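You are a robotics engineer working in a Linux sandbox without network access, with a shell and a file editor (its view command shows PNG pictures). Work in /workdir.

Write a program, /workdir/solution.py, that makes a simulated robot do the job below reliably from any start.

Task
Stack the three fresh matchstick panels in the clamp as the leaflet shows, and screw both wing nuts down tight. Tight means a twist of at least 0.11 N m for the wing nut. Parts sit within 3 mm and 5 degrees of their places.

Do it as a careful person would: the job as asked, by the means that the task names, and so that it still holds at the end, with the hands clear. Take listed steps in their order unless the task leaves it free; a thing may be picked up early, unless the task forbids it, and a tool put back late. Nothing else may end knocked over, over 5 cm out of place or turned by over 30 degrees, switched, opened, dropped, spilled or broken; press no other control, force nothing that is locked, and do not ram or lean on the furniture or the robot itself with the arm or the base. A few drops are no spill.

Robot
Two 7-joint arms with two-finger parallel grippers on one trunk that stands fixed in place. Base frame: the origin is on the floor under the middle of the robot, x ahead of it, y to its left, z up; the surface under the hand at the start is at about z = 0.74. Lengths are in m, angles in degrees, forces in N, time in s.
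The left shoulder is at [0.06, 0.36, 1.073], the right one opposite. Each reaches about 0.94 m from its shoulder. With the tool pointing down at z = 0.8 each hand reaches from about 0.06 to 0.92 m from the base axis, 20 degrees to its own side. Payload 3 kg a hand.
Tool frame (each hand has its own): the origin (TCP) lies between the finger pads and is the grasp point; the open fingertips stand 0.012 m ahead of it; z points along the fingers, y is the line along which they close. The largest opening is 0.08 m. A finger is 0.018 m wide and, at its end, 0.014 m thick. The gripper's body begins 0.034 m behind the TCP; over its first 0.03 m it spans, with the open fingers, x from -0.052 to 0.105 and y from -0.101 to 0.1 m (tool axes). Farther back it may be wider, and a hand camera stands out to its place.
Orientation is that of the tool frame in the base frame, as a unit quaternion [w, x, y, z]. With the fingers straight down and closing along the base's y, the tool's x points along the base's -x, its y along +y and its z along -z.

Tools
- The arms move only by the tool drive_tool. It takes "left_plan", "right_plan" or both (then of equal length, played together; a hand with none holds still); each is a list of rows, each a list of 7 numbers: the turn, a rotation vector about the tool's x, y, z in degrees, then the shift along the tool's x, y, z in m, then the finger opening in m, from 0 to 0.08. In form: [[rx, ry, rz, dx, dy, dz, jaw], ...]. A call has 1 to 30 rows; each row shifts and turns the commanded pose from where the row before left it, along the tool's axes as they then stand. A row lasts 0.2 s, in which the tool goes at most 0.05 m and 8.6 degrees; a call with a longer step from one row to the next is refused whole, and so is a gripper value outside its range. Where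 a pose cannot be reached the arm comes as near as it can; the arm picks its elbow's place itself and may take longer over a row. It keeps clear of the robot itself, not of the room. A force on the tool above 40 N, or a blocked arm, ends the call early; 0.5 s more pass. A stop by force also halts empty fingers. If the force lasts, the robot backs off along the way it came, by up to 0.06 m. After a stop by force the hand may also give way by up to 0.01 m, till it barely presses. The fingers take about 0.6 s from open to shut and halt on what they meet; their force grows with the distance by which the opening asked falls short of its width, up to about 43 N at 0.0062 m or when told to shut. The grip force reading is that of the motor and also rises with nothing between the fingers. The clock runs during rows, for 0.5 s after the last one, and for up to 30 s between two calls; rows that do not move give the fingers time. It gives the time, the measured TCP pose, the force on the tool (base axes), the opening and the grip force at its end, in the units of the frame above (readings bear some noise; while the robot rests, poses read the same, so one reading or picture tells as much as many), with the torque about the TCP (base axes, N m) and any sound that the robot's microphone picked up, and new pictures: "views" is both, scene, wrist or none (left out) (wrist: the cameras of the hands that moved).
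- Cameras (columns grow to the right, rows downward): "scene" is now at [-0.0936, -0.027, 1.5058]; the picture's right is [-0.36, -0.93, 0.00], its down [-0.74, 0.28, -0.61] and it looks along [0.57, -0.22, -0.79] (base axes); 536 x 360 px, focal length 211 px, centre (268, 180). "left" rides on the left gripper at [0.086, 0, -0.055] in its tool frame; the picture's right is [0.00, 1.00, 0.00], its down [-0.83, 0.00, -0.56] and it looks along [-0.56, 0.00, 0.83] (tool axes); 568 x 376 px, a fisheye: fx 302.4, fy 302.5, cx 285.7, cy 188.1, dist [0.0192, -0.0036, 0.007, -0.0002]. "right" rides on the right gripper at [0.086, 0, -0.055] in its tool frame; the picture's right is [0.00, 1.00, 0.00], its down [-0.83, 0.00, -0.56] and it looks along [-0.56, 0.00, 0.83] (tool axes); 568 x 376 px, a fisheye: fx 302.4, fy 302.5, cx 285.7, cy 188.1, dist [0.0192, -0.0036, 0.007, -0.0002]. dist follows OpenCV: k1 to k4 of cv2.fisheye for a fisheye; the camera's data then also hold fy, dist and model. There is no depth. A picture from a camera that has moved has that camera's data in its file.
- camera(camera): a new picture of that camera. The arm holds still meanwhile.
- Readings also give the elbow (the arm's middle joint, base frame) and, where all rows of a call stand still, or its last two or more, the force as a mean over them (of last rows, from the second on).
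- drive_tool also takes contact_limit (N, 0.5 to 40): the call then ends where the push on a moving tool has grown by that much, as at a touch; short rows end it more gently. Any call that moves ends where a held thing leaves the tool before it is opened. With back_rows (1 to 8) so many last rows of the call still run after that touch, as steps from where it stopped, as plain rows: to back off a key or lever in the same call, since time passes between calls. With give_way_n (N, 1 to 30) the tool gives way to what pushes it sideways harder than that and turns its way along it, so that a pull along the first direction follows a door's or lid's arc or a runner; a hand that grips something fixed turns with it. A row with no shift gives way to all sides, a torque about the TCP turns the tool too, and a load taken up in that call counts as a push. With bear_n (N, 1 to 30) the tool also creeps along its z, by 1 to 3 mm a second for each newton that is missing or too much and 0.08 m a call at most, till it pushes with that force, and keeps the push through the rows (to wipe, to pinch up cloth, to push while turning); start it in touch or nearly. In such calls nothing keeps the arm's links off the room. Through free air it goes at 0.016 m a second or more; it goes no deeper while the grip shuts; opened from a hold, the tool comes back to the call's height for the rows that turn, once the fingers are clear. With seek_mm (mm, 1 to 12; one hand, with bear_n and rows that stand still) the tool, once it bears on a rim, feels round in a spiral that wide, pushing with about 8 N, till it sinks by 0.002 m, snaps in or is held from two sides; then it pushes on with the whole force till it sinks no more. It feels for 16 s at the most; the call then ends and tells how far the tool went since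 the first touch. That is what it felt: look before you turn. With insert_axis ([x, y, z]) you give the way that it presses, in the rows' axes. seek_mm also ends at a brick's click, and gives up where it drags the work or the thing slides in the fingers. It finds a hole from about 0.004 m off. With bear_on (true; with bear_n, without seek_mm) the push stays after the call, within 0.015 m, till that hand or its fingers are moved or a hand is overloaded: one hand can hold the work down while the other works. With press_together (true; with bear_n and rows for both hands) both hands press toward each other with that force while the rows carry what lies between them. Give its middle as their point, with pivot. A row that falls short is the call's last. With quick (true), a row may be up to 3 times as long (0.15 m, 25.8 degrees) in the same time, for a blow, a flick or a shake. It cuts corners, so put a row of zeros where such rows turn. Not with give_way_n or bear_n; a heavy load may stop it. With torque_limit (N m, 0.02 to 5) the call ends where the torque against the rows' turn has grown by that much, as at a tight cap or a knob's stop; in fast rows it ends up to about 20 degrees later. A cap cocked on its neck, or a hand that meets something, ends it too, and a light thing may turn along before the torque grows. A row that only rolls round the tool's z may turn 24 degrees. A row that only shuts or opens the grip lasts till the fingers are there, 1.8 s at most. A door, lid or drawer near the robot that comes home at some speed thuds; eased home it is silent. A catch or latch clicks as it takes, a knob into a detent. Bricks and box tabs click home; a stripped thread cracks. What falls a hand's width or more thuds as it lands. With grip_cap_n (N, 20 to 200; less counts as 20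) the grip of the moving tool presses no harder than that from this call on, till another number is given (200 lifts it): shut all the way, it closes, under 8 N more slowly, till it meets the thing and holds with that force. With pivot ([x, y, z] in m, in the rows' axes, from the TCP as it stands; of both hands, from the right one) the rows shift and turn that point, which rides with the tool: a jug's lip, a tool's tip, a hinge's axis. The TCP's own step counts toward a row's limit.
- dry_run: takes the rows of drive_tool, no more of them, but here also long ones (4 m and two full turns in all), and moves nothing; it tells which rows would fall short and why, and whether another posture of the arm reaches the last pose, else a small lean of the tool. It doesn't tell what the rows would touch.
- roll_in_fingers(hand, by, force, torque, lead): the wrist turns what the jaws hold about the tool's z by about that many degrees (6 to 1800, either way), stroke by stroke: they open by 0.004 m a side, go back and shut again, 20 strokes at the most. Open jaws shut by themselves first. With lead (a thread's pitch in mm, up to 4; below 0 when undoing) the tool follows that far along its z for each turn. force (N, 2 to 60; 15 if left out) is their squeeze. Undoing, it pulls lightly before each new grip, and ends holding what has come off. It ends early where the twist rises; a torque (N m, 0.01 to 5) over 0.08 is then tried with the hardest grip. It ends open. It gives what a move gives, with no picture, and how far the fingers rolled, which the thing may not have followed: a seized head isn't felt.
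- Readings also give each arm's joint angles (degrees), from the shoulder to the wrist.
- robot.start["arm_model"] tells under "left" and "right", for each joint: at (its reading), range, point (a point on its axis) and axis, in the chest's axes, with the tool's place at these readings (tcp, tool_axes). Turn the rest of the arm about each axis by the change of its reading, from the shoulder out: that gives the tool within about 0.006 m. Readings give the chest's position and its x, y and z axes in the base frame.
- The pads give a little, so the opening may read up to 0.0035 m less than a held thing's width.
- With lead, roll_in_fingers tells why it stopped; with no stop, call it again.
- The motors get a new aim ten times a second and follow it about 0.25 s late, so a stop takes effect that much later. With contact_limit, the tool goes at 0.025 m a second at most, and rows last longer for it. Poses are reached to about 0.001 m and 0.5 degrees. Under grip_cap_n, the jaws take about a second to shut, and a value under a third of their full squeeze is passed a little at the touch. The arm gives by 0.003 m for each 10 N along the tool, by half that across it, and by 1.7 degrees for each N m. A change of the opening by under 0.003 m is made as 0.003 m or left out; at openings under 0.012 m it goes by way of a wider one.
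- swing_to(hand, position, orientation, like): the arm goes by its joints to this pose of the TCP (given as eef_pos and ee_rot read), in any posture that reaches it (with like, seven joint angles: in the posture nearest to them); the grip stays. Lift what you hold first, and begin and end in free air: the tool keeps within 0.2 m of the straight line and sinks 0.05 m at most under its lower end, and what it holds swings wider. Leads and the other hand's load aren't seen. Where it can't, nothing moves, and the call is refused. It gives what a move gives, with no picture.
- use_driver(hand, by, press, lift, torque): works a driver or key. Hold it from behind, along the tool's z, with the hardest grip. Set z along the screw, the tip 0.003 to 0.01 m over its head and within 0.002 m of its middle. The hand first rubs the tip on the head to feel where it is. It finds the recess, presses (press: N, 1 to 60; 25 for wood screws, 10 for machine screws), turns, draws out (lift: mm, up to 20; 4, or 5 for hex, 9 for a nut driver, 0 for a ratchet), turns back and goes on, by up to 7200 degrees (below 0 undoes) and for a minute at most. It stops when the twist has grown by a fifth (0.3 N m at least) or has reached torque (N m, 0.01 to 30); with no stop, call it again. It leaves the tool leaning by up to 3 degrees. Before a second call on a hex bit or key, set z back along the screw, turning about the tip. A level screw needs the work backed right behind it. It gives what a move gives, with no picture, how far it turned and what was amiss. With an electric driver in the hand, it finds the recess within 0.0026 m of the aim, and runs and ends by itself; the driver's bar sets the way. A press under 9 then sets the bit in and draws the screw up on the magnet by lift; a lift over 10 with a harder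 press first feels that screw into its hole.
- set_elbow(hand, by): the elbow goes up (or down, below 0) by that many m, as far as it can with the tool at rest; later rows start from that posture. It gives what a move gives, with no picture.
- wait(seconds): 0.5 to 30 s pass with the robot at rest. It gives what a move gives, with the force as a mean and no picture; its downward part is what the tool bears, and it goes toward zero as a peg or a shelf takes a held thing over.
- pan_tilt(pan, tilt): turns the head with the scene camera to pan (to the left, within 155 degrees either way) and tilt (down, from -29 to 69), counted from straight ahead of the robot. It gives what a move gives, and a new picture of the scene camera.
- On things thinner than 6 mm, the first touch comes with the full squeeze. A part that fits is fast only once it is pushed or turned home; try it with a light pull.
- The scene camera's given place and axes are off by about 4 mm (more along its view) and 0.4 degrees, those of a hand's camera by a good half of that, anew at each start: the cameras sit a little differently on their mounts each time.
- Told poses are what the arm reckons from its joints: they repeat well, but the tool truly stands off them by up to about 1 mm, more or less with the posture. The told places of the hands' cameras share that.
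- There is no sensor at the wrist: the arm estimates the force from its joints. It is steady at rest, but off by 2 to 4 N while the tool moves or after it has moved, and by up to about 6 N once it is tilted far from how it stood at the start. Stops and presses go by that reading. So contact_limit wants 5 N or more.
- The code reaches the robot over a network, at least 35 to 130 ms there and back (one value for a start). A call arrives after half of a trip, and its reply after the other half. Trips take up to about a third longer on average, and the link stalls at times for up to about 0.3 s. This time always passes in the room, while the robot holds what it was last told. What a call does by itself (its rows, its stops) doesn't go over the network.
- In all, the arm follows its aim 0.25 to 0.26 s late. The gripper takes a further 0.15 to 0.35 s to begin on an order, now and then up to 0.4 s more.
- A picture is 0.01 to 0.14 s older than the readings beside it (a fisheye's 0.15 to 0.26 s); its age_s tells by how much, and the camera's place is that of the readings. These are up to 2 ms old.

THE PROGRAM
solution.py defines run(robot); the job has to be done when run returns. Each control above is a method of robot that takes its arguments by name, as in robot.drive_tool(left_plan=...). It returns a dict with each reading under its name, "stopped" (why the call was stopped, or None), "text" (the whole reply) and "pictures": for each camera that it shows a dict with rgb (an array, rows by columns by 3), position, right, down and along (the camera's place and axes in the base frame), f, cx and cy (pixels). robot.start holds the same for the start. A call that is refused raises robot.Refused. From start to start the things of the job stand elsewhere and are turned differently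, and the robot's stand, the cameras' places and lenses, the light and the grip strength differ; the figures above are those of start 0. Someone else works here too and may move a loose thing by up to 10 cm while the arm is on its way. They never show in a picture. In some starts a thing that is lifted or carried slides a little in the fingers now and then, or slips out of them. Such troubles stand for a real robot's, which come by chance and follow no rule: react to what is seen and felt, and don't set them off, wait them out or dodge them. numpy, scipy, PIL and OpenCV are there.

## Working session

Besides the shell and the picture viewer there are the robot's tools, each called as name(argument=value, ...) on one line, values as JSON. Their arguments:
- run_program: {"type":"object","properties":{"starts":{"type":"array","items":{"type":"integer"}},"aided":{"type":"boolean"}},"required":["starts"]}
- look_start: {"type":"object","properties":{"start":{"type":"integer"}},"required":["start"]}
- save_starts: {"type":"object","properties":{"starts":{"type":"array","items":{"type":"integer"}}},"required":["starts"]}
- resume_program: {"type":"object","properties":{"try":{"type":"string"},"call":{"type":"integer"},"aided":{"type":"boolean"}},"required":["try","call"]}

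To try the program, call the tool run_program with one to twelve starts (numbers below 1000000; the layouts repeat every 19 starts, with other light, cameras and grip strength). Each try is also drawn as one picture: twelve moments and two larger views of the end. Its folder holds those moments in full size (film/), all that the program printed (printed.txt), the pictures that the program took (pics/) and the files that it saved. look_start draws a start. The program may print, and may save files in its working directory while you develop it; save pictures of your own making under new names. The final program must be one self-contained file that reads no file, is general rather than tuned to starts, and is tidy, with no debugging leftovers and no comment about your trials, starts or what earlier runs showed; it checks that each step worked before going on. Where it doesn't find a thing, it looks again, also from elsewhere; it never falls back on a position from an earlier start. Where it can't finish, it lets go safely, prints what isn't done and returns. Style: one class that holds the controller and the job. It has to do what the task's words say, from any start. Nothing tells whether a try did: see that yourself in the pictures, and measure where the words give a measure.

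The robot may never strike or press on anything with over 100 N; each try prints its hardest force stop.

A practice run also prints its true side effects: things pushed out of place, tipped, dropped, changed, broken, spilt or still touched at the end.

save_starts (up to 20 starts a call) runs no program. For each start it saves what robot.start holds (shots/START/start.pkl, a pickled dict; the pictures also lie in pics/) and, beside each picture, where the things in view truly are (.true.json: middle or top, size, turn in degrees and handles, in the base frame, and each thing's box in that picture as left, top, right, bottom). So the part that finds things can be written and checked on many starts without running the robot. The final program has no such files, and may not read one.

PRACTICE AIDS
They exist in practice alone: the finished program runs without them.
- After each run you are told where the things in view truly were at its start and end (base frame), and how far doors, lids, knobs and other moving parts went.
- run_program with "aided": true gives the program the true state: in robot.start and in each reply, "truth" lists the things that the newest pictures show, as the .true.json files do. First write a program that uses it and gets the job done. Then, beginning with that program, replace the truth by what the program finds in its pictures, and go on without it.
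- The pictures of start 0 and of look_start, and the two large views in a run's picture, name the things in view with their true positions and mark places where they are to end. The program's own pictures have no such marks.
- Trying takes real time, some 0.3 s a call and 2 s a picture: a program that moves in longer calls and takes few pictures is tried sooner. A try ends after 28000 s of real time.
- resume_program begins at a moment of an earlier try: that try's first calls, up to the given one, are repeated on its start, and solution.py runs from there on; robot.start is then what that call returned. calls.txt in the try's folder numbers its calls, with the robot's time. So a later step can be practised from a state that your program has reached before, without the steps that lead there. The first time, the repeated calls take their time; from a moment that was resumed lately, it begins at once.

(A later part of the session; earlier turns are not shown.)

```bash
cd /workdir && cat src/30_find.py src/40_move.py
```

```text
    # ---------------------------------------------------------------- finding things

    def chart(self, views, level, middle, half, feature, hiders=()):
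        """A feature of the pictures laid out on a level plane; returns the grid, the values and what was seen."""
        x, y = (np.arange(m - h, m + h, CELL) for m, h in zip(middle, half))
        grid = np.stack([*np.meshgrid(x, y, indexing="ij"), np.full((len(x), len(y)), level)], axis=2)
        total, weights = np.zeros(grid.shape[:2]), np.zeros(grid.shape[:2])
        for view in views:
            away = grid - view.told[:3, 3]
            weight = self.in_sight(view, grid.reshape(-1, 3), hiders).reshape(grid.shape[:2])
            weight = weight * (away[..., 2] / np.linalg.norm(away, axis=2)) ** 6
            total += weight * self.sample(feature(view.image), self.project(view, grid))
            weights += weight
        return grid, total / (weights + 1e-9), weights > 0.004

    @staticmethod
    def patch_mean(values, seen, yaw, inner, outer):
        """Round each cell, the mean over a turned rectangle without an inner one, and how much of it was seen."""
        side = np.arange(-(np.hypot(*outer) // (2 * CELL)) - 1, np.hypot(*outer) // (2 * CELL) + 2) * CELL
        x, y = np.meshgrid(side, side, indexing="ij")
        cos, sin = np.cos(np.radians(yaw)), np.sin(np.radians(yaw))
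        along, across = 2 * np.abs(x * cos + y * sin), 2 * np.abs(y * cos - x * sin)
        patch = (along <= outer[0]) & (across <= outer[1]) & ~((along < inner[0]) & (across < inner[1]))
        total, share = (cv2.filter2D(layer.astype(np.float32), -1, (patch / patch.sum()).astype(np.float32),
                                     borderType=cv2.BORDER_CONSTANT) for layer in (values * seen, seen))
        return total / np.maximum(share, 0.5), share

    def candidates(self, kind, views, middle, half, hiders, count, floor=MAT):
        """Rough poses of things of a kind that lie at about the level of a floor, the likeliest first."""
        size = np.full(2, 0.018) if kind in ROUND else np.array(SIZE[kind][:2]) + 0.014 * (kind == "bed")
        level = floor + (0.0 if kind in ROUND else 0.014)
        grid, like, seen = self.chart(views, level, middle, half, lambda im: self.likeness(im, COLOUR[kind]), hiders)
        if kind == "nut":
            like = cv2.morphologyEx(like, cv2.MORPH_CLOSE, np.ones((5, 5), np.uint8))
        yaws = np.arange(0, 180, 6) if kind not in ROUND else [0]
        scores = []
        for yaw in yaws:
            inside = self.patch_mean(like, seen, yaw, (0, 0), size)[0]
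            if kind in ROUND:
                around = self.patch_mean(like, seen, yaw, size + 0.022, size + 0.036)[0]
            else:
                ends = self.patch_mean(like, seen, yaw, size + 0.008, size + (0.03, 0))[0]
                sides = self.patch_mean(like, seen, yaw, size + 0.008, size + (0, 0.03))[0]
                around = np.maximum(ends, sides) * 0.6 + (ends + sides) * 0.2
            scores.append(inside - around)
        best, turn = np.max(scores, axis=0), np.argmax(scores, axis=0)
        best[~self.on_work_area(grid, 0.0 if kind == "bed" else 0.07)] = 0
        found = []
        while len(found) < count and best.max() > 0.15:
            cell = np.unravel_index(best.argmax(), best.shape)
            pose = self.pose((*grid[cell][:2], floor + SIZE[kind][2] / 2), z=yaws[turn[cell]])
            found.append((best[cell], pose))
            best[(np.abs(self.apply(np.linalg.inv(pose), grid)[..., :2]) < size * 0.5 + 0.012).all(axis=2)] = 0
        return found

    def on_work_area(self, points, margin):
        """Whether points lie over the board, within a margin round it, or between it and the leaflet."""
        x, y, _ = np.moveaxis(self.apply(np.linalg.inv(self.board), points), -1, 0)
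        return (np.abs(x) < BOARD[0] / 2 + margin) & (-BOARD[1] / 2 - margin < y) & (y < BOARD[1] / 2 + 2 * margin)

    def find_leaflet(self, views):
        """The middle of the leaflet's foot, from the dark line that it leaves on the table."""
        def line(image):
            light = image.min(axis=2)
            filled = cv2.morphologyEx(light, cv2.MORPH_CLOSE, np.ones((7, 7), np.uint8))
            return np.clip((filled - light) / filled.clip(0.1) / 0.2, 0, 1) * (filled > 1.1)

        grid, lines, seen = self.chart(views, TABLE, self.board[:2, 3] + (0.25, 0), (0.2, 0.45), line)
        seen &= self.apply(np.linalg.inv(self.board), grid)[..., 1] > BOARD[1] / 2 + 0.008
        yaws = np.arange(60, 121)
        scores = np.array([self.patch_mean(lines, seen, yaw, (0, 0), (LEAFLET[1], 0.005))[0] for yaw in yaws])
        k, *cell = np.unravel_index((scores - 4 * (grid[..., 0] - grid[0, 0, 0]) * 0.5).argmax(), scores.shape)
        return self.pose(grid[tuple(cell)], z=yaws[k] - 90)

    def find_board(self, views):
        """The pose of the green board; its y points away from the robot."""
        grid, like, seen = self.chart(views, MAT, (0.55, -0.1), (0.35, 0.75), lambda im: self.likeness(im, "mat"))
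        _, labels, stats, _ = cv2.connectedComponentsWithStats(((like > 0.5) & seen).astype(np.uint8))
        cells = grid[labels == 1 + stats[1:, cv2.CC_STAT_AREA].argmax()][:, :2]
        middle, (length, width), yaw = cv2.minAreaRect(cells.astype(np.float32))
        return self.pose((*middle, MAT), z=(yaw + 90 * (length < width)) % 180 - 180)

    def close_up(self, kind, place, view, hiders):
        """The part of a picture round a place: the blob of a round part's colour, and its edges by direction."""
        middle, eye = self.project(view, place), self.camera(view)[:3, 3]
        reach = int(0.04 * view.lens["f"] / np.linalg.norm(place - eye))
        corner = np.round(middle).astype(int) - reach
        pixels = corner + np.stack(np.meshgrid(*[np.arange(2 * reach + 1)] * 2), axis=2)
        steps = np.linalg.pinv((self.project(view, place + 1e-3 * np.eye(3)) - middle).T / 1e-3)
        points = place + (pixels - middle) @ steps.T
        seen = self.in_sight(view, points.reshape(-1, 3), hiders).reshape(pixels.shape[:2])
        image = self.sample(view.image, pixels)
        like = self.likeness(image, COLOUR[kind]) * seen
        count, labels = cv2.connectedComponents(cv2.dilate((like > 0.4).astype(np.uint8), np.ones((3, 3))))
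        if count < 2:
            return None
        near = like * np.exp(-(np.linalg.norm(pixels - middle, axis=2) / (0.35 * reach)) ** 2)
        blob = like * (labels == 1 + np.bincount(labels.ravel(), near.ravel())[1:].argmax())
        if kind == "nut":
            like = np.maximum(like, 0.6 * (image[..., 0] > 1.8) * cv2.dilate(blob, np.ones((9, 9))))
        down, right = np.gradient(image, axis=(0, 1)) / (image.mean(axis=2, keepdims=True) + 0.3)
        edges = np.zeros((2, 16, *like.shape), np.float32)
        for k, (cos, sin, _) in enumerate(self.rod(1, [0], sides=16)):
            slope = np.linalg.norm(right * cos + down * sin, axis=2) - np.linalg.norm(down * cos - right * sin, axis=2)
            slope = np.sqrt(np.clip(slope / 0.12, 0, 1))
            inside, outside = (self.sample(like, pixels - corner + side * np.array([cos, sin])) for side in (-2, 2))
            edges[:, k] = slope * np.maximum(inside, outside) * 0.7, slope * inside * (1 - 0.6 * outside)
        return SimpleNamespace(view=view, corner=corner, seen=seen, blob=blob, edges=edges, eye=eye, steps=steps,
                               middle=(points * blob[..., None]).sum(axis=(0, 1)) / blob.sum())

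    def blob_score(self, kind, pose, crop):
        """How well a thing's filled outline covers the blob of its colour, and nothing else."""
        drawn = np.zeros(crop.blob.shape, np.uint8)
        for solid in self.models[kind].solids:
            pixels = (self.project(crop.view, self.apply(pose, solid)) - crop.corner) * 8
            cv2.fillConvexPoly(drawn, cv2.convexHull(pixels.astype(np.int32)), 1, shift=3)
        common = (drawn * crop.blob).sum()
        return common / ((drawn * crop.seen).sum() + crop.blob.sum() - common + 1)

    def edge_score(self, kind, pose, crop, hiders, play):
        """How well a thing's edges lie on those of a picture if it may shift by a share of the crop, and that shift."""
        edges = self.visible_edges(crop.view, kind, pose, hiders)
        way = np.round(np.arctan2(edges.normal[:, 1], edges.normal[:, 0]) * 8 / np.pi).astype(int) % 16
        most = round(play * len(crop.blob) / 2)
        shifts = 2 * np.mgrid[-most:most + 1, -most:most + 1].reshape(2, -1).T
        at = (np.round(edges.pixels - crop.corner).astype(int) + shifts[:, None]).clip(0, len(crop.blob) - 1)
        scores = crop.edges[edges.outline.astype(int), way, at[..., 1], at[..., 0]].sum(axis=1) / (len(way) + 15)
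        return scores.max(), crop.steps @ shifts[scores.argmax()]

    def orient(self, kind, place, views, hiders=()):
        """The pose of a collar or nut that lies near a place, any way up; None if nothing of its colour is there."""
        crops = [self.close_up(kind, place, view, hiders) for view in views
                 if self.in_sight(view, place[None], hiders)[0]]
        crops = [crop for crop in crops if crop]
        if not crops:
            return None
        middle = self.crossing(crops, [crop.middle for crop in crops], place)
        ranked = []
        for turn in self.lies[kind]:
            pose = self.pose(middle) @ turn
            scores, shifts = zip(*[self.edge_score(kind, pose, crop, hiders, 0.09) for crop in crops])
            ranked.append((np.mean(scores), pose, shifts))
        ranked.sort(key=lambda entry: -entry[0])
        fits = []
        for _, pose, shifts in ranked[:8]:
            pose = self.moved(pose, self.crossing(crops, middle + shifts, middle) - middle)
            pose, _ = self.fit(kind, pose, [crop.view for crop in crops], [0.004] * 3 + [10] * 3, (5, 3, 2, 2), hiders)
            fits.append(pose)
        return max(fits, key=lambda pose: sum(self.edge_score(kind, pose, crop, hiders, 0)[0]
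                                              + self.blob_score(kind, pose, crop) / 2 for crop in crops))

    @staticmethod
    def crossing(crops, points, guess):
        """Where the lines from the cameras through some points meet; a guess of the height breaks ties."""
        rays = [point - crop.eye for crop, point in zip(crops, points)]
        across = [np.eye(3) - np.outer(ray, ray) / (ray @ ray) for ray in rays] + [np.diag((0, 0, 0.02))]
        return np.linalg.solve(sum(across), sum(matrix @ point for matrix, point in zip(across, [*points, guess])))

    def ways_to_lie(self, kind):
        """Turns that cover the ways a round part can lie, with the middle of its outline at the origin."""
        spins = range(0, 180, 20) if kind == "nut" else [0]
        turns = [self.pose(z=yaw) for yaw in (range(0, 180, 12) if kind == "nut" else [0])]
        for lean in (25, 55, 90, 125, 155) if kind == "nut" else (25, 55, 90):
            for heading in np.arange(0, 360, 20 / np.sin(np.radians(lean))):
                turns += [self.pose(x=lean, z=heading) @ self.pose(z=spin) for spin in spins]
        return [turn @ self.pose((0, 0, 0.0025 * (kind == "nut"))) for turn in turns]

    def measure(self, kind, guess, views, hiders):
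        """The pose of a loose part that lies near a rough pose, and the share of its edges that the views confirm.

        A pose that rests on the table, the board or the risers is preferred, and a level one most.
        """
        if kind in ROUND:
            guess = self.orient(kind, guess[:3, 3], views, hiders)
            if guess is None:
                return None, 0.0
        spread, reaches = ((0.001,) * 3 + (2,) * 3, (3, 2)) if kind in ROUND else ((0.008,) * 3 + (2, 6, 4), (12, 8, 5, 3, 2))
        free, share = self.fit(kind, guess, views, spread, reaches, hiders, guess[:3, :3])
        if kind != "nut" and free[2, 2] < 0:
            free = free @ self.pose(x=180)
        inside = (np.array(BOARD) / 2 - np.abs(self.apply(np.linalg.inv(self.board), free[:3, 3])[:2])).min()
        floors = [TABLE] * int(inside < SIZE[kind][0] / 2) + [MAT] * int(inside > -0.01) + [RISER] * (kind in SLABS)
        starts = [(free, 2, 0.2)] + [(self.pose(free[:3, 3], z=self.yaw(free)), 0, 0.3)] * int(self.tilt(free) < 30)
        options = [(share, free, share)]
        for floor, (start, tilt, bonus) in itertools.product(floors, starts):
            drop = floor - self.apply(start, self.models[kind].points)[:, 2].min()
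            if abs(drop) < 0.013:
                pose, share = self.fit(kind, self.moved(start, (0, 0, drop)), views, (0.004, 0.004, 0, tilt, tilt, 3),
                                       (6, 4, 3, 2), hiders)
                options.append((share + bonus - 0.2 * (drop / 0.008) ** 2, pose, share))
        _, pose, share = max(options, key=lambda option: option[0])
        return self.heads_up(pose, views) if kind == "panel" else pose, share

    def heads_up(self, pose, views):
        """A panel's pose, turned so that its y points to the red heads."""
        redness = []
        for side in (-1, 1):
            points = self.apply(pose, self.box(np.linspace(-0.055, 0.055, 23), [side * 0.018], [0.00375]))
            colours = np.vstack([self.sample(view.image, self.project(view, points)[None])[0][self.in_sight(view, points)]
                                 for view in views]).sum(axis=0)
            redness.append(colours[0] / (colours[1] + 1e-9))
        return pose if redness[1] > redness[0] else pose @ self.pose(z=180)

    # ---------------------------------------------------------------- moving

    @staticmethod
    def expect(condition, trouble):
        if not condition:
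            raise InterruptedError(trouble)

    def tool(self, hand):
        w, x, y, z = self.state[hand + "_ee_rot"]
        pose = self.pose(self.state[hand + "_eef_pos"])
        pose[:3, :3] = Rotation.from_quat([x, y, z, w]).as_matrix()
        return pose

    def width(self, hand):
        return self.state[hand + "_gripper_width"]

    def play(self, hand, rows, **options):
        """Run rows of (turn, shift) and tell whether they ran to their end. What is held must stay held."""
        for first in range(0, len(rows), 30):
            plan = [[*map(float, row), self.jaw[hand]] for row in rows[first:first + 30]]
            self.state = self.robot.drive_tool(**{hand + "_plan": plan}, **options)
            if self.held and self.held.hand == hand and self.width(hand) < 0.6 * self.held.width:
                kind, self.held = self.held.kind, None
                raise InterruptedError(f"the {kind} slipped out of the fingers")
            if self.state["stopped"]:
                return False
        return True

    def rows(self, hand, poses, step=0.04, turn=8.0):
        """Rows that lead from the tool's pose through some poses."""
        rows, now = [], self.tool(hand)
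        for pose in poses:
            shift, spin = self.gap(now, pose)
            count = int(max(np.linalg.norm(shift) / step, np.linalg.norm(spin) / turn)) + 1
            for _ in range(count):
                rows.append([*(spin @ now[:3, :3] / count), *(shift @ now[:3, :3] / count)])
                now = self.moved(now, shift / count, spin / count)
        return rows

    def set_jaw(self, hand, opening, **options):
        self.jaw[hand] = float(min(opening, 0.08))
        self.play(hand, [[0] * 6], **options)

    def twist(self, hand, pose):
        """How far a tool pose is turned about the vertical from the middle of the wrist's range."""
        _, _, z, w = Rotation.from_matrix((pose @ DOWN)[:3, :3]).as_quat()
        x, y, _ = pose[:3, 3] - SHOULDER[hand]
        return (np.degrees(2 * np.arctan2(z, w) - np.arctan2(y, x)) + 45 * SIDE[hand] + 180) % 360 - 180

    def twisted(self, hand, pose, twist):
        """A tool pose turned about the vertical till it has a given twist."""
        return self.moved(pose, turn=(0, 0, twist - self.twist(hand, pose)))

    @staticmethod
    def stretch(hand, pose):
        """How far the wrist would be beyond an easy reach of the shoulder."""
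        x, y, z = (pose[:3, 3] - SHOULDER[hand]) @ pose[:3, :3]
        return np.hypot(np.hypot(x, y) - 0.088, z - 0.207) - 0.705

    def in_reach(self, hand, pose):
        return self.stretch(hand, pose) <= 0 and abs(self.twist(hand, pose)) <= TWIST_RANGE

    def relief(self, margin, things=None):
        """The height map of the scenery and some things, all of them grown sideways by a margin.

        What lies beyond the work area, or hasn't been seen yet, counts as standing high.
        """
        things = self.stack + self.loose if things is None else things
        heights = np.full(MAP_SHAPE, TABLE + (0.11 if self.scenery else LEAFLET[2]), np.float32)
        solids = [self.apply(thing.pose, solid) for thing in self.scenery + things
                  for solid in self.models[thing.kind].solids]
        for corners in sorted(solids, key=lambda corners: corners[:, 2].max()):
            cells = np.round((corners[:, 1::-1] - MAP_CORNER[::-1]) / MAP_CELL * 16).astype(np.int32)
            cv2.fillConvexPoly(heights, cv2.convexHull(cells), corners[:, 2].max(), shift=4)
        side = 2 * round(margin / MAP_CELL) + 1
        return cv2.dilate(heights, cv2.getStructuringElement(cv2.MORPH_ELLIPSE, (side, side)))

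    @staticmethod
    def above(heights, points):
        """How far each point lies above a height map."""
        cells = np.round((points[:, :2] - MAP_CORNER) / MAP_CELL).astype(int).clip(0, np.array(MAP_SHAPE) - 1)
        return points[:, 2] - heights[cells[:, 0], cells[:, 1]]

    def room(self, heights, tool, opening, held=None):
        """How far a hand, with what it holds, stays above a height map."""
        finger = self.finger + (0, opening / 2, 0)
        points = [self.body, finger, finger * (1, -1, 1)]
        if held:
            points.append(self.apply(held.pose, self.models[held.kind].points))
        return self.above(heights, self.apply(tool, np.vstack(points))).min()

    def route(self, hand, goal):
        """Poses that lead up from the tool's pose and across, to a goal or as low over it as is safe."""
        start, heights = self.tool(hand), self.relief(0.02)
        first, last = self.twist(hand, start), self.twist(hand, goal)
        shift, lean = self.gap(self.twisted(hand, start, 0), self.twisted(hand, goal, 0))
        count = min(int(max(np.linalg.norm(shift) / 0.03, abs(last - first) / 15, np.linalg.norm(lean) / 15)) + 1, 24)
        held = self.held if self.held and self.held.hand == hand else None
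        poses, levels = [], []
        for share in np.linspace(0, 1, count + 1):
            pose = self.moved(self.twisted(hand, start, 0), share * shift, share * lean)
            poses.append(self.twisted(hand, pose, first + share * (last - first)))
            levels.append(pose[2, 3] + 0.03 - self.room(heights, poses[-1], self.width(hand), held))
        for k, pose in enumerate(poses):
            pose[2, 3] = max(pose[2, 3], *levels[max(k - 2, 0):k + 3])
        return poses + [self.moved(goal, (0, 0, max(levels[-1] - goal[2, 3], 0)))]

    def can_reach(self, hand, goal):
        """Whether the arm can follow the route to a goal, and go down to it."""
        plan = [[*map(float, row), self.jaw[hand]] for row in self.rows(hand, self.route(hand, goal) + [goal], 1, 179)]
        return "every row is in reach" in self.robot.dry_run(**{hand + "_plan": plan})["text"]

    def travel(self, hand, goal):
        """Bring a hand to a goal, or over it if that lies low; the other hand makes way first."""
        self.park("left" if hand == "right" else "right")
        self.expect(self.play(hand, self.rows(hand, self.route(hand, goal))), "the arm met something on its way")
        self.raise_elbow(hand)

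    def raise_elbow(self, hand):
        """Bring an elbow that has come to lean sideways back over the line from the shoulder to the hand."""
        x, y, _ = self.tool(hand)[:3, 3] - SHOULDER[hand]
        for _ in range(4):
            if abs((self.state[hand + "_elbow"] - SHOULDER[hand]) @ (-y, x, 0)) > 0.08 * np.hypot(x, y):
                self.state = self.robot.set_elbow(hand=hand, by=0.2)

    def park(self, hand):
        """Bring a hand out of the way, with its arm in a plain posture."""
        goal = self.twisted(hand, self.pose(PARK[hand]) @ DOWN, 0)
        if np.linalg.norm(self.tool(hand)[:3, 3] - goal[:3, 3]) > 0.03:
            if self.play(hand, self.rows(hand, self.route(hand, goal))):
                x, y, z, w = Rotation.from_matrix(goal[:3, :3]).as_quat()
                self.state = self.robot.swing_to(hand=hand, position=list(PARK[hand]), orientation=[w, x, y, z],
                                                 like=PARK_JOINTS)

    def settle(self, hand, goal, tolerance=0.0005):
        """Correct the tool's pose till the ends of a slab in it would be that near to their places."""
        for _ in range(7):
            now = self.tool(hand)
            shift, turn = self.gap(now, goal)
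            if np.hypot(*shift[:2]) + np.radians(abs(turn[2])) * STUD_X < tolerance and abs(shift[2]) < 0.002:
                break
            self.play(hand, self.rows(hand, [self.moved(now, 0.8 * shift, 0.8 * turn)]))

    def lower(self, hand, goal):
        """Go straight down to a goal, gently, and tell how far over it a touch stopped the tool."""
        self.settle(hand, self.moved(goal, (0, 0, self.tool(hand)[2, 3] - goal[2, 3])), 0.002)
        return self.sink(hand, goal[2, 3])

    def sink(self, hand, level):
        """Go to a level, gently, and tell how far over it a touch stopped the tool."""
        now = self.tool(hand)
        self.play(hand, self.rows(hand, [self.moved(now, (0, 0, level - now[2, 3]))], 0.005), contact_limit=8)
        return self.tool(hand)[2, 3] - level

    def rise(self, hand, height):
        self.play(hand, self.rows(hand, [self.moved(self.tool(hand), (0, 0, height))], 0.015))

    def look(self, hand):
        picture = self.robot.camera(camera=hand)["pictures"][hand]
        return self.make_view(hand, picture, self.tool(hand), self.width(hand))

    def look_from(self, hand, pose):
        """A picture from a tool pose, or from as near to it as the arm reaches."""
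        while self.stretch(hand, pose) > 0:
            pose = self.moved(pose, 0.01 * (SHOULDER[hand] - pose[:3, 3]) * (1, 1, 0))
        self.travel(hand, self.twisted(hand, pose, np.clip(self.twist(hand, pose), -TWIST_RANGE, TWIST_RANGE)))
        return self.look(hand)
```

```bash
cd /workdir && cat src/50_world.py src/60_grip.py
```

```text
    # ---------------------------------------------------------------- knowing where things are

    def hiders(self, things, margin=0.0):
        return [(thing.pose, self.models[thing.kind].cover - (0, 0, 0, margin)) for thing in things]

    def survey(self):
        """Look over the whole work area, each time from other places, and list the parts that are still loose."""
        shift = np.array([(0, 0), (0.05, 0.06), (-0.04, -0.06)][self.surveys % 3])
        self.surveys += 1
        views = []
        for hand, x, y in (("left", 0.45, 0.18), ("left", 0.65, 0.18), ("right", 0.45, -0.12), ("right", 0.65, -0.12),
                           ("right", 0.65, -0.42), ("right", 0.45, -0.42)):
            if self.jaw[hand] < 0.08:
                self.set_jaw(hand, 0.08)
            views.append(self.look_from(hand, self.pose((*(shift + (x, y)), 1.045), y=24) @ DOWN))
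        if not self.bed:
            self.find_clamp(views)
        self.take_stock(views)

    def find_clamp(self, views):
        """Find the board, the leaflet and the bed, and learn from the bed how the hand cameras sit."""
        self.board = self.find_board(views)
        self.leaflet = self.thing("leaflet", self.find_leaflet(views))
        found = self.candidates("bed", views, self.board[:2, 3], (0.2, 0.45), self.hiders([self.leaflet]), 1)
        self.expect(found and found[0][0] > 0.5, "the clamp's bed wasn't seen")
        bed = self.thing("bed", self.pose((*found[0][1][:2, 3], BED), z=self.yaw(found[0][1]) % 180 - 180))
        board = self.thing("board", self.board)
        self.scenery = [self.thing("table", self.board), board, self.leaflet, bed]
        for hand in ("right", "left"):
            seen = [view for view in views if view.hand == hand]
            for twist in (-90, 0, 90):
                over = self.twisted(hand, self.pose((*bed.pose[:2, 3], 0.91)) @ DOWN, twist * -SIDE[hand])
                seen.append(self.look_from(hand, over @ self.pose((0.02, 0, 0))))
            bed.pose, share = self.fit("bed", bed.pose, seen, (0.005, 0.005, 0.0003, 0, 0, 3), (14, 8, 5, 3, 2, 2),
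                                       calibrate=True)
            self.expect(share > 0.3, "the clamp's bed couldn't be measured")
        self.board = board.pose = self.fit("board", self.board, views, (0.004, 0.004, 0, 0, 0, 1),
                                           hiders=self.hiders([self.leaflet, bed]))[0]
        self.bed = bed

    def take_stock(self, views):
        """List the loose parts: of each kind the best fitting ones, as many as the stack still needs."""
        self.loose = []
        for kind in ("beam", "caul", "panel", "nut", "collar"):
            needed = ORDER[len(self.stack):].count(kind)
            known = [self.leaflet, self.bed, *self.stack, *self.loose]
            hiders = self.hiders(known)
            rough = self.candidates(kind, views, self.board[:2, 3] + (0.03, 0), (0.3, 0.55), self.hiders(known, 0.004),
                                    needed + 4) if needed else []
            found = []
            for likely, guess in rough:
                near = sorted(views, key=lambda view: np.linalg.norm(view.told[:3, 3] - guess[:3, 3]))[:3]
                pose, score = self.measure(kind, guess, near, hiders)
                if score > 0.25:
                    found.append((score + likely, pose))
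            for _, pose in sorted(found, key=lambda entry: -entry[0]):
                others = [thing for thing in self.stack + self.loose if thing.kind == kind]
                if needed and all(np.linalg.norm((thing.pose - pose)[:3, 3]) > 0.015 for thing in others):
                    self.loose.append(self.thing(kind, pose))
                    needed -= 1
                    self.note_risers(self.loose[-1])

    def note_risers(self, slab):
        """Where a panel or caul lies level at the height of the risers, there is a pair of them under it."""
        pose = self.pose((*slab.pose[:2, 3], RISER), z=self.yaw(slab.pose))
        if slab.kind in ("panel", "caul") and abs(slab.pose[2, 3] - SIZE[slab.kind][2] / 2 - RISER) < 0.004:
            if all(thing.kind != "risers" or np.linalg.norm(thing.pose - pose, axis=0)[3] > 0.04 for thing in self.scenery):
                self.scenery.append(self.thing("risers", pose))

    def look_over(self, hand, place):
        """Two pictures from close over a place."""
        if self.jaw[hand] < 0.08:
            self.set_jaw(hand, 0.08)
        sides = sorted((-0.07, 0.07), key=lambda side: abs(place[1] + side - self.tool(hand)[1, 3]))
        return [self.look_from(hand, self.pose(place + (-0.005, side, 0.135)) @ DOWN) for side in sides]

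    def examine(self, hand, thing):
        """Measure a loose part from close by."""
        place = thing.pose[:3, 3]
        views = self.look_over(hand, place)
        hiders = self.hiders([other for other in [self.bed, *self.stack, *self.loose] if other is not thing])
        pose, share = self.measure(thing.kind, thing.pose, views, hiders)
        self.expect(share > 0.35 and np.linalg.norm(pose[:3, 3] - place) < 0.03, f"the {thing.kind} isn't where it was")
        thing.pose = pose
        self.note_risers(thing)

    def fit_held(self, view):
        """The pose of the held part, which may have slid or tipped in the fingers, and the share of edges that agree."""
        held, axes = self.held, view.tool[:3, :3]
        spread = (0.003, 0.001, 0.002, 0.5, 4, 1) if held.kind in SLABS else (0.003, 0.001, 0.0007, 1, 5, 8)
        tips = [self.pose((0, 0, z), y=y) for y in (0, -12, 12, -25, 25) for z in (0, -0.005, 0.005)]
        slides = [self.pose((x, 0, 0)) for x in np.arange(-0.0175, 0.02, 0.005)]
        best, most = view.tool @ held.pose, 0.0
        for moves in (tips, slides, tips[:3]):
            now = np.linalg.inv(view.tool) @ best
            lean = self.pose(y=np.degrees(np.arctan2(now[0, 2], now[2, 2]))) @ DOWN
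            for move in moves:
                guess = view.tool @ lean @ move @ np.linalg.inv(lean) @ now
                pose, share = self.fit(held.kind, guess, [view], spread, (14, 8, 5, 3, 2, 2), axes=axes)
                share -= 20 * abs((pose - view.tool @ held.pose)[:3, 3] @ axes[:, 2]) * (held.kind in ROUND)
                if share > most + 0.02:
                    best, most = pose, share
        return best, most

    def measure_held(self, view):
        pose, share = self.fit_held(view)
        self.expect(share > 0.25, f"the {self.held.kind} can't be made out in the fingers")
        self.held.pose = np.linalg.inv(view.tool) @ pose
        view.hiders += self.hiders([self.thing(self.held.kind, pose)])

    def view_bed(self):
        """Measure the held part and the bed in the same two pictures, so that the camera's errors cancel."""
        hand = self.held.hand
        over = self.bed.pose @ self.pose((0, 0, 0.135), z=90 - 90 * SIDE[hand]) @ DOWN
        poses = sorted((over @ self.pose((0.04, side, 0)) for side in (-0.07, 0.07)),
                       key=lambda pose: np.linalg.norm((pose - self.tool(hand))[:2, 3]))
        views = []
        for pose in poses:
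            views.append(self.look_from(hand, pose))
            self.measure_held(views[-1])
        pose, share = self.fit("bed", self.bed.pose, views, (0.002, 0.002, 0.002, 0, 0, 1),
                               hiders=self.hiders(self.stack))
        self.expect(share > 0.25, "the clamp's bed isn't where it was")
        shift, turn = self.gap(self.bed.pose, pose)
        for thing in [self.bed, *self.stack]:
            thing.pose = self.moved(thing.pose, shift * (1, 1, 0), turn)

    # ---------------------------------------------------------------- picking up and putting down

    def handles(self, kind):
        """Where a part can be gripped: the tool's axes at the middle of the grip, in the part's frame.

        depth is how far the fingertips go below that middle, play how much higher they may stay.
        """
        def handle(cost, at, spin, width, depth, play):
            return SimpleNamespace(cost=cost, pose=self.pose(z=spin) @ self.pose(at) @ DOWN, width=width, depth=depth,
                                   play=play)

        _, width, height = SIZE[kind]
        if kind in SLABS:
            return [handle(abs(off - 0.012) / 0.012, (-off, 0, 0), spin, width, height / 2 - 0.0015, height - 0.0045)
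                    for spin in (0, 180) for off in (0.012, 0.006, 0.022, -0.01, -0.03, 0.04, -0.05, 0.055)]
        if kind == "collar":
            return [handle(0, (0, 0, 0), spin, width, 0.003, 0.004) for spin in range(0, 360, 15)]
        return ([handle(abs(off) / 15, (0, 0, -0.005), spin + off, width, 0.003, 0.004)
                 for spin in (0, 180) for off in (0, -15, 15)]
                + [handle(1, (0, 0, 0.0065), spin, SIZE[kind][0], 0.006, 0.006) for spin in (90, 270)])

    def grips(self, thing, things):
        """The ways to grip a loose part that keep the hand clear of some other things, with their costs."""
        maps = [self.relief(margin, things) for margin in (0.002, 0.006, 0.012)]
        for handle in self.handles(thing.kind):
            frame = thing.pose @ handle.pose
            x, y, z = frame[:3, 1]
            heading, slope = np.degrees(np.arctan2(-x, y)), np.degrees(np.arcsin(z))
            upright = np.linalg.inv(self.pose(x=slope, z=heading)) @ frame @ DOWN
            own = np.degrees(np.arctan2(upright[0, 2], upright[2, 2]))
            leans = {own, 0} if thing.kind in SLABS else {own, 0, -15, 15, -25, 25, 40}
            for lean, roll in itertools.product(leans, {slope, 0, -10, 10}):
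                if abs(slope) > 32 or abs(roll) > 20 or abs(lean) > 45:
                    continue
                tool = self.pose(frame[:3, 3], x=roll, z=heading) @ self.pose(y=lean) @ DOWN
                if lean == own and roll == slope:
                    tool = tool @ self.pose((0, 0, handle.depth - TIP))
                else:
                    tool = tool @ self.pose((0.006 * np.clip(-lean / 20, -1, 1), 0, -TIP))
                    tool[2, 3] -= handle.depth + handle.width / 2 * max(abs(z) - np.sin(np.radians(abs(roll))), 0)
                for spare in (0.022, 0.01):
                    rise = max(0.0008 - self.room(maps[0], tool, handle.width + spare), 0)
                    if rise > handle.play:
                        continue
                    pose = self.moved(tool, (0, 0, rise))
                    pitch = (lean - own + 180) % 360 - 180
                    cost = (handle.cost + abs(roll - slope) / 8 + abs(roll) / 20 + abs(lean) / 20 + rise / 0.004
                            + min(abs(pitch), 45) / 10 + max(pitch - 85, -pitch - 55, 0) / 5 + 1.5 * (spare < 0.02)
                            + sum(1.5 * (self.room(wide, pose, handle.width + spare) < 0) for wide in maps[1:]))
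                    yield SimpleNamespace(cost=cost, pose=pose, opening=handle.width + spare, handle=handle, pitch=pitch,
                                          low=rise > 0.002 and thing.kind == "nut")

    def in_fingers(self, hand, thing, grip, tool):
        """How a part comes to sit in the fingers, which centre it and square it."""
        x, _, z = self.apply(np.linalg.inv(tool) @ thing.pose, grip.handle.pose[:3, 3])
        pose = self.pose((x, 0, z), y=-grip.pitch) @ np.linalg.inv(grip.handle.pose)
        return SimpleNamespace(kind=thing.kind, hand=hand, pose=pose, width=grip.handle.width)

    def choose_grip(self, thing, hand):
        """The best hand and grip for a part; one that also serves to put it on the stack is much preferred."""
        options = []
        heights = self.relief(0.002, self.stack)
        for grip in self.grips(thing, [other for other in self.stack + self.loose if other is not thing]):
            for user in SIDE:
                if self.in_reach(user, grip.pose):
                    cost = grip.cost + (user != hand) + abs(self.twist(user, grip.pose)) / 200
                    options.append([cost + self.chance.uniform(0, 0.7 * self.setbacks), user, grip])
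        options.sort(key=lambda option: option[0])
        for option in options[:80]:
            _, user, grip = option
            place = self.place_for(self.in_fingers(user, thing, grip, grip.pose), heights)
            option[0] -= 6 + min(place.room, 0) / 0.003 if place else 0
        for _, user, grip in sorted(options, key=lambda option: option[0])[:12]:
            if self.can_reach(user, grip.pose):
                return user, grip
        raise InterruptedError(f"there is no room to grip the {thing.kind}")

    def pick(self, thing):
        """Look at a part, grip it and lift it."""
        hand = "left" if thing.pose[1, 3] > 0.5 * self.bed.pose[1, 3] + 0.03 else "right"
        self.examine(hand, thing)
        hand, grip = self.choose_grip(thing, hand)
        self.set_jaw(hand, grip.opening)
        self.travel(hand, self.moved(grip.pose, (0, 0, 0.05)))
        pose, share = self.fit(thing.kind, thing.pose, [self.look(hand)], (0.003, 0.003, 0, 0, 0, 3),
                               hiders=self.hiders([self.bed, *self.stack]))
        self.expect(share > 0.25 and np.linalg.norm((pose - thing.pose)[:3, 3]) < 0.004,
                    f"the {thing.kind} isn't where it was")
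        short = self.lower(hand, self.moved(grip.pose, (0, 0, -0.0025 * grip.low)))
        self.expect(short < 0.005, f"the hand met something on its way to the {thing.kind}")
        held = self.in_fingers(hand, thing, grip, self.tool(hand))
        self.set_jaw(hand, 0, grip_cap_n=GRIP[thing.kind in SLABS])
        self.expect(-0.005 < self.width(hand) - held.width < 0.003, f"the fingers missed the {thing.kind}")
        self.loose = [other for other in self.loose if other is not thing]
        self.held = held
        self.rise(hand, 0.02)

    def free_spots(self, held):
        """Tool poses that lay a held part on the board or on risers, as upright as can be and easy to take again."""
        near, wide, flat = self.relief(0.004), self.relief(0.02), self.relief(0)
        points = self.models[held.kind].points
        up = held.pose[:3, 2]
        pitch = np.degrees(np.arctan2(up[0], -up[2]))
        spots = self.apply(self.board, self.box(np.arange(-0.38, 0.39, 0.02), np.arange(-0.12, 0.13, 0.02), [0]))
        local = np.abs(self.apply(np.linalg.inv(self.bed.pose), spots))
        spots = spots[np.hypot((local[:, 0] - STUD_X).clip(0), local[:, 1]) > 0.13]
        away = np.linalg.norm(spots - self.tool(held.hand)[:3, 3], axis=1)
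        spots = spots[np.argsort(away + self.chance.uniform(0, 0.1 * self.setbacks, len(spots)))]
        places = list(itertools.product(spots, (0, 90, 270, 180) if held.kind in SLABS else range(0, 360, 30)))
        if held.kind in SLABS:
            places[:0] = [(thing.pose[:3, 3], turn) for thing in self.scenery if thing.kind == "risers" for turn in (0, 180)]
        for share in (1, 0.8, 0.5):
            lean = self.pose(y=share * np.clip(pitch, -30, 60)) @ DOWN
            for spot, turn in places:
                tool = self.pose(z=turn + self.yaw(self.bed.pose) - self.yaw(lean @ held.pose)) @ lean
                part = self.apply(tool @ held.pose, points)
                shift = spot - (*part.mean(axis=0)[:2], part[:, 2].min())
                tool, floor = self.moved(tool, shift), (part + shift) * (1, 1, 0) + spot * (0, 0, 1)
                if self.above(wide, floor).min() < -0.001 or self.above(flat, floor).max() > spot[2] - MAT + 0.001:
                    continue
                if not self.in_reach(held.hand, tool) or not self.serves(held.kind, spot):
                    continue
                drop = max(0.001 - self.room(near, tool, held.width + 0.014), 0)
                if drop < 0.008:
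                    yield self.moved(tool, (0, 0, drop)), drop, spot

    def serves(self, kind, spot):
        """Whether one hand reaches both a spot and a place on the stack."""
        places = [spot] + [self.seats(kind)[0][:3, 3]]
        return any(all(self.stretch(hand, self.pose(place) @ DOWN) < -0.015 for place in places) for hand in SIDE)

    def put_down(self):
        """Lay the held part on a free spot of the board, setting it upright if it lay on its side."""
        held, hand = self.held, self.held.hand
        spots = itertools.islice(self.free_spots(held), 40)
        tool, drop, spot = next((spot for spot in spots if self.can_reach(hand, spot[0])), (None, 0, None))
        if tool is None:
            raise RuntimeError(f"there is no room to put the {held.kind} down")
        self.travel(hand, tool)
        self.lower(hand, self.moved(tool, (0, 0, -0.002 * (drop == 0))))
        self.release(0.014)
        pose = self.pose(spot + (0, 0, SIZE[held.kind][2] / 2), z=self.yaw(tool @ held.pose))
        self.loose.append(self.thing(held.kind, pose))

    def release(self, spare=0.011):
        hand, width, self.held = self.held.hand, self.held.width, None
        self.set_jaw(hand, width + spare)
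        self.rise(hand, 0.03)
```

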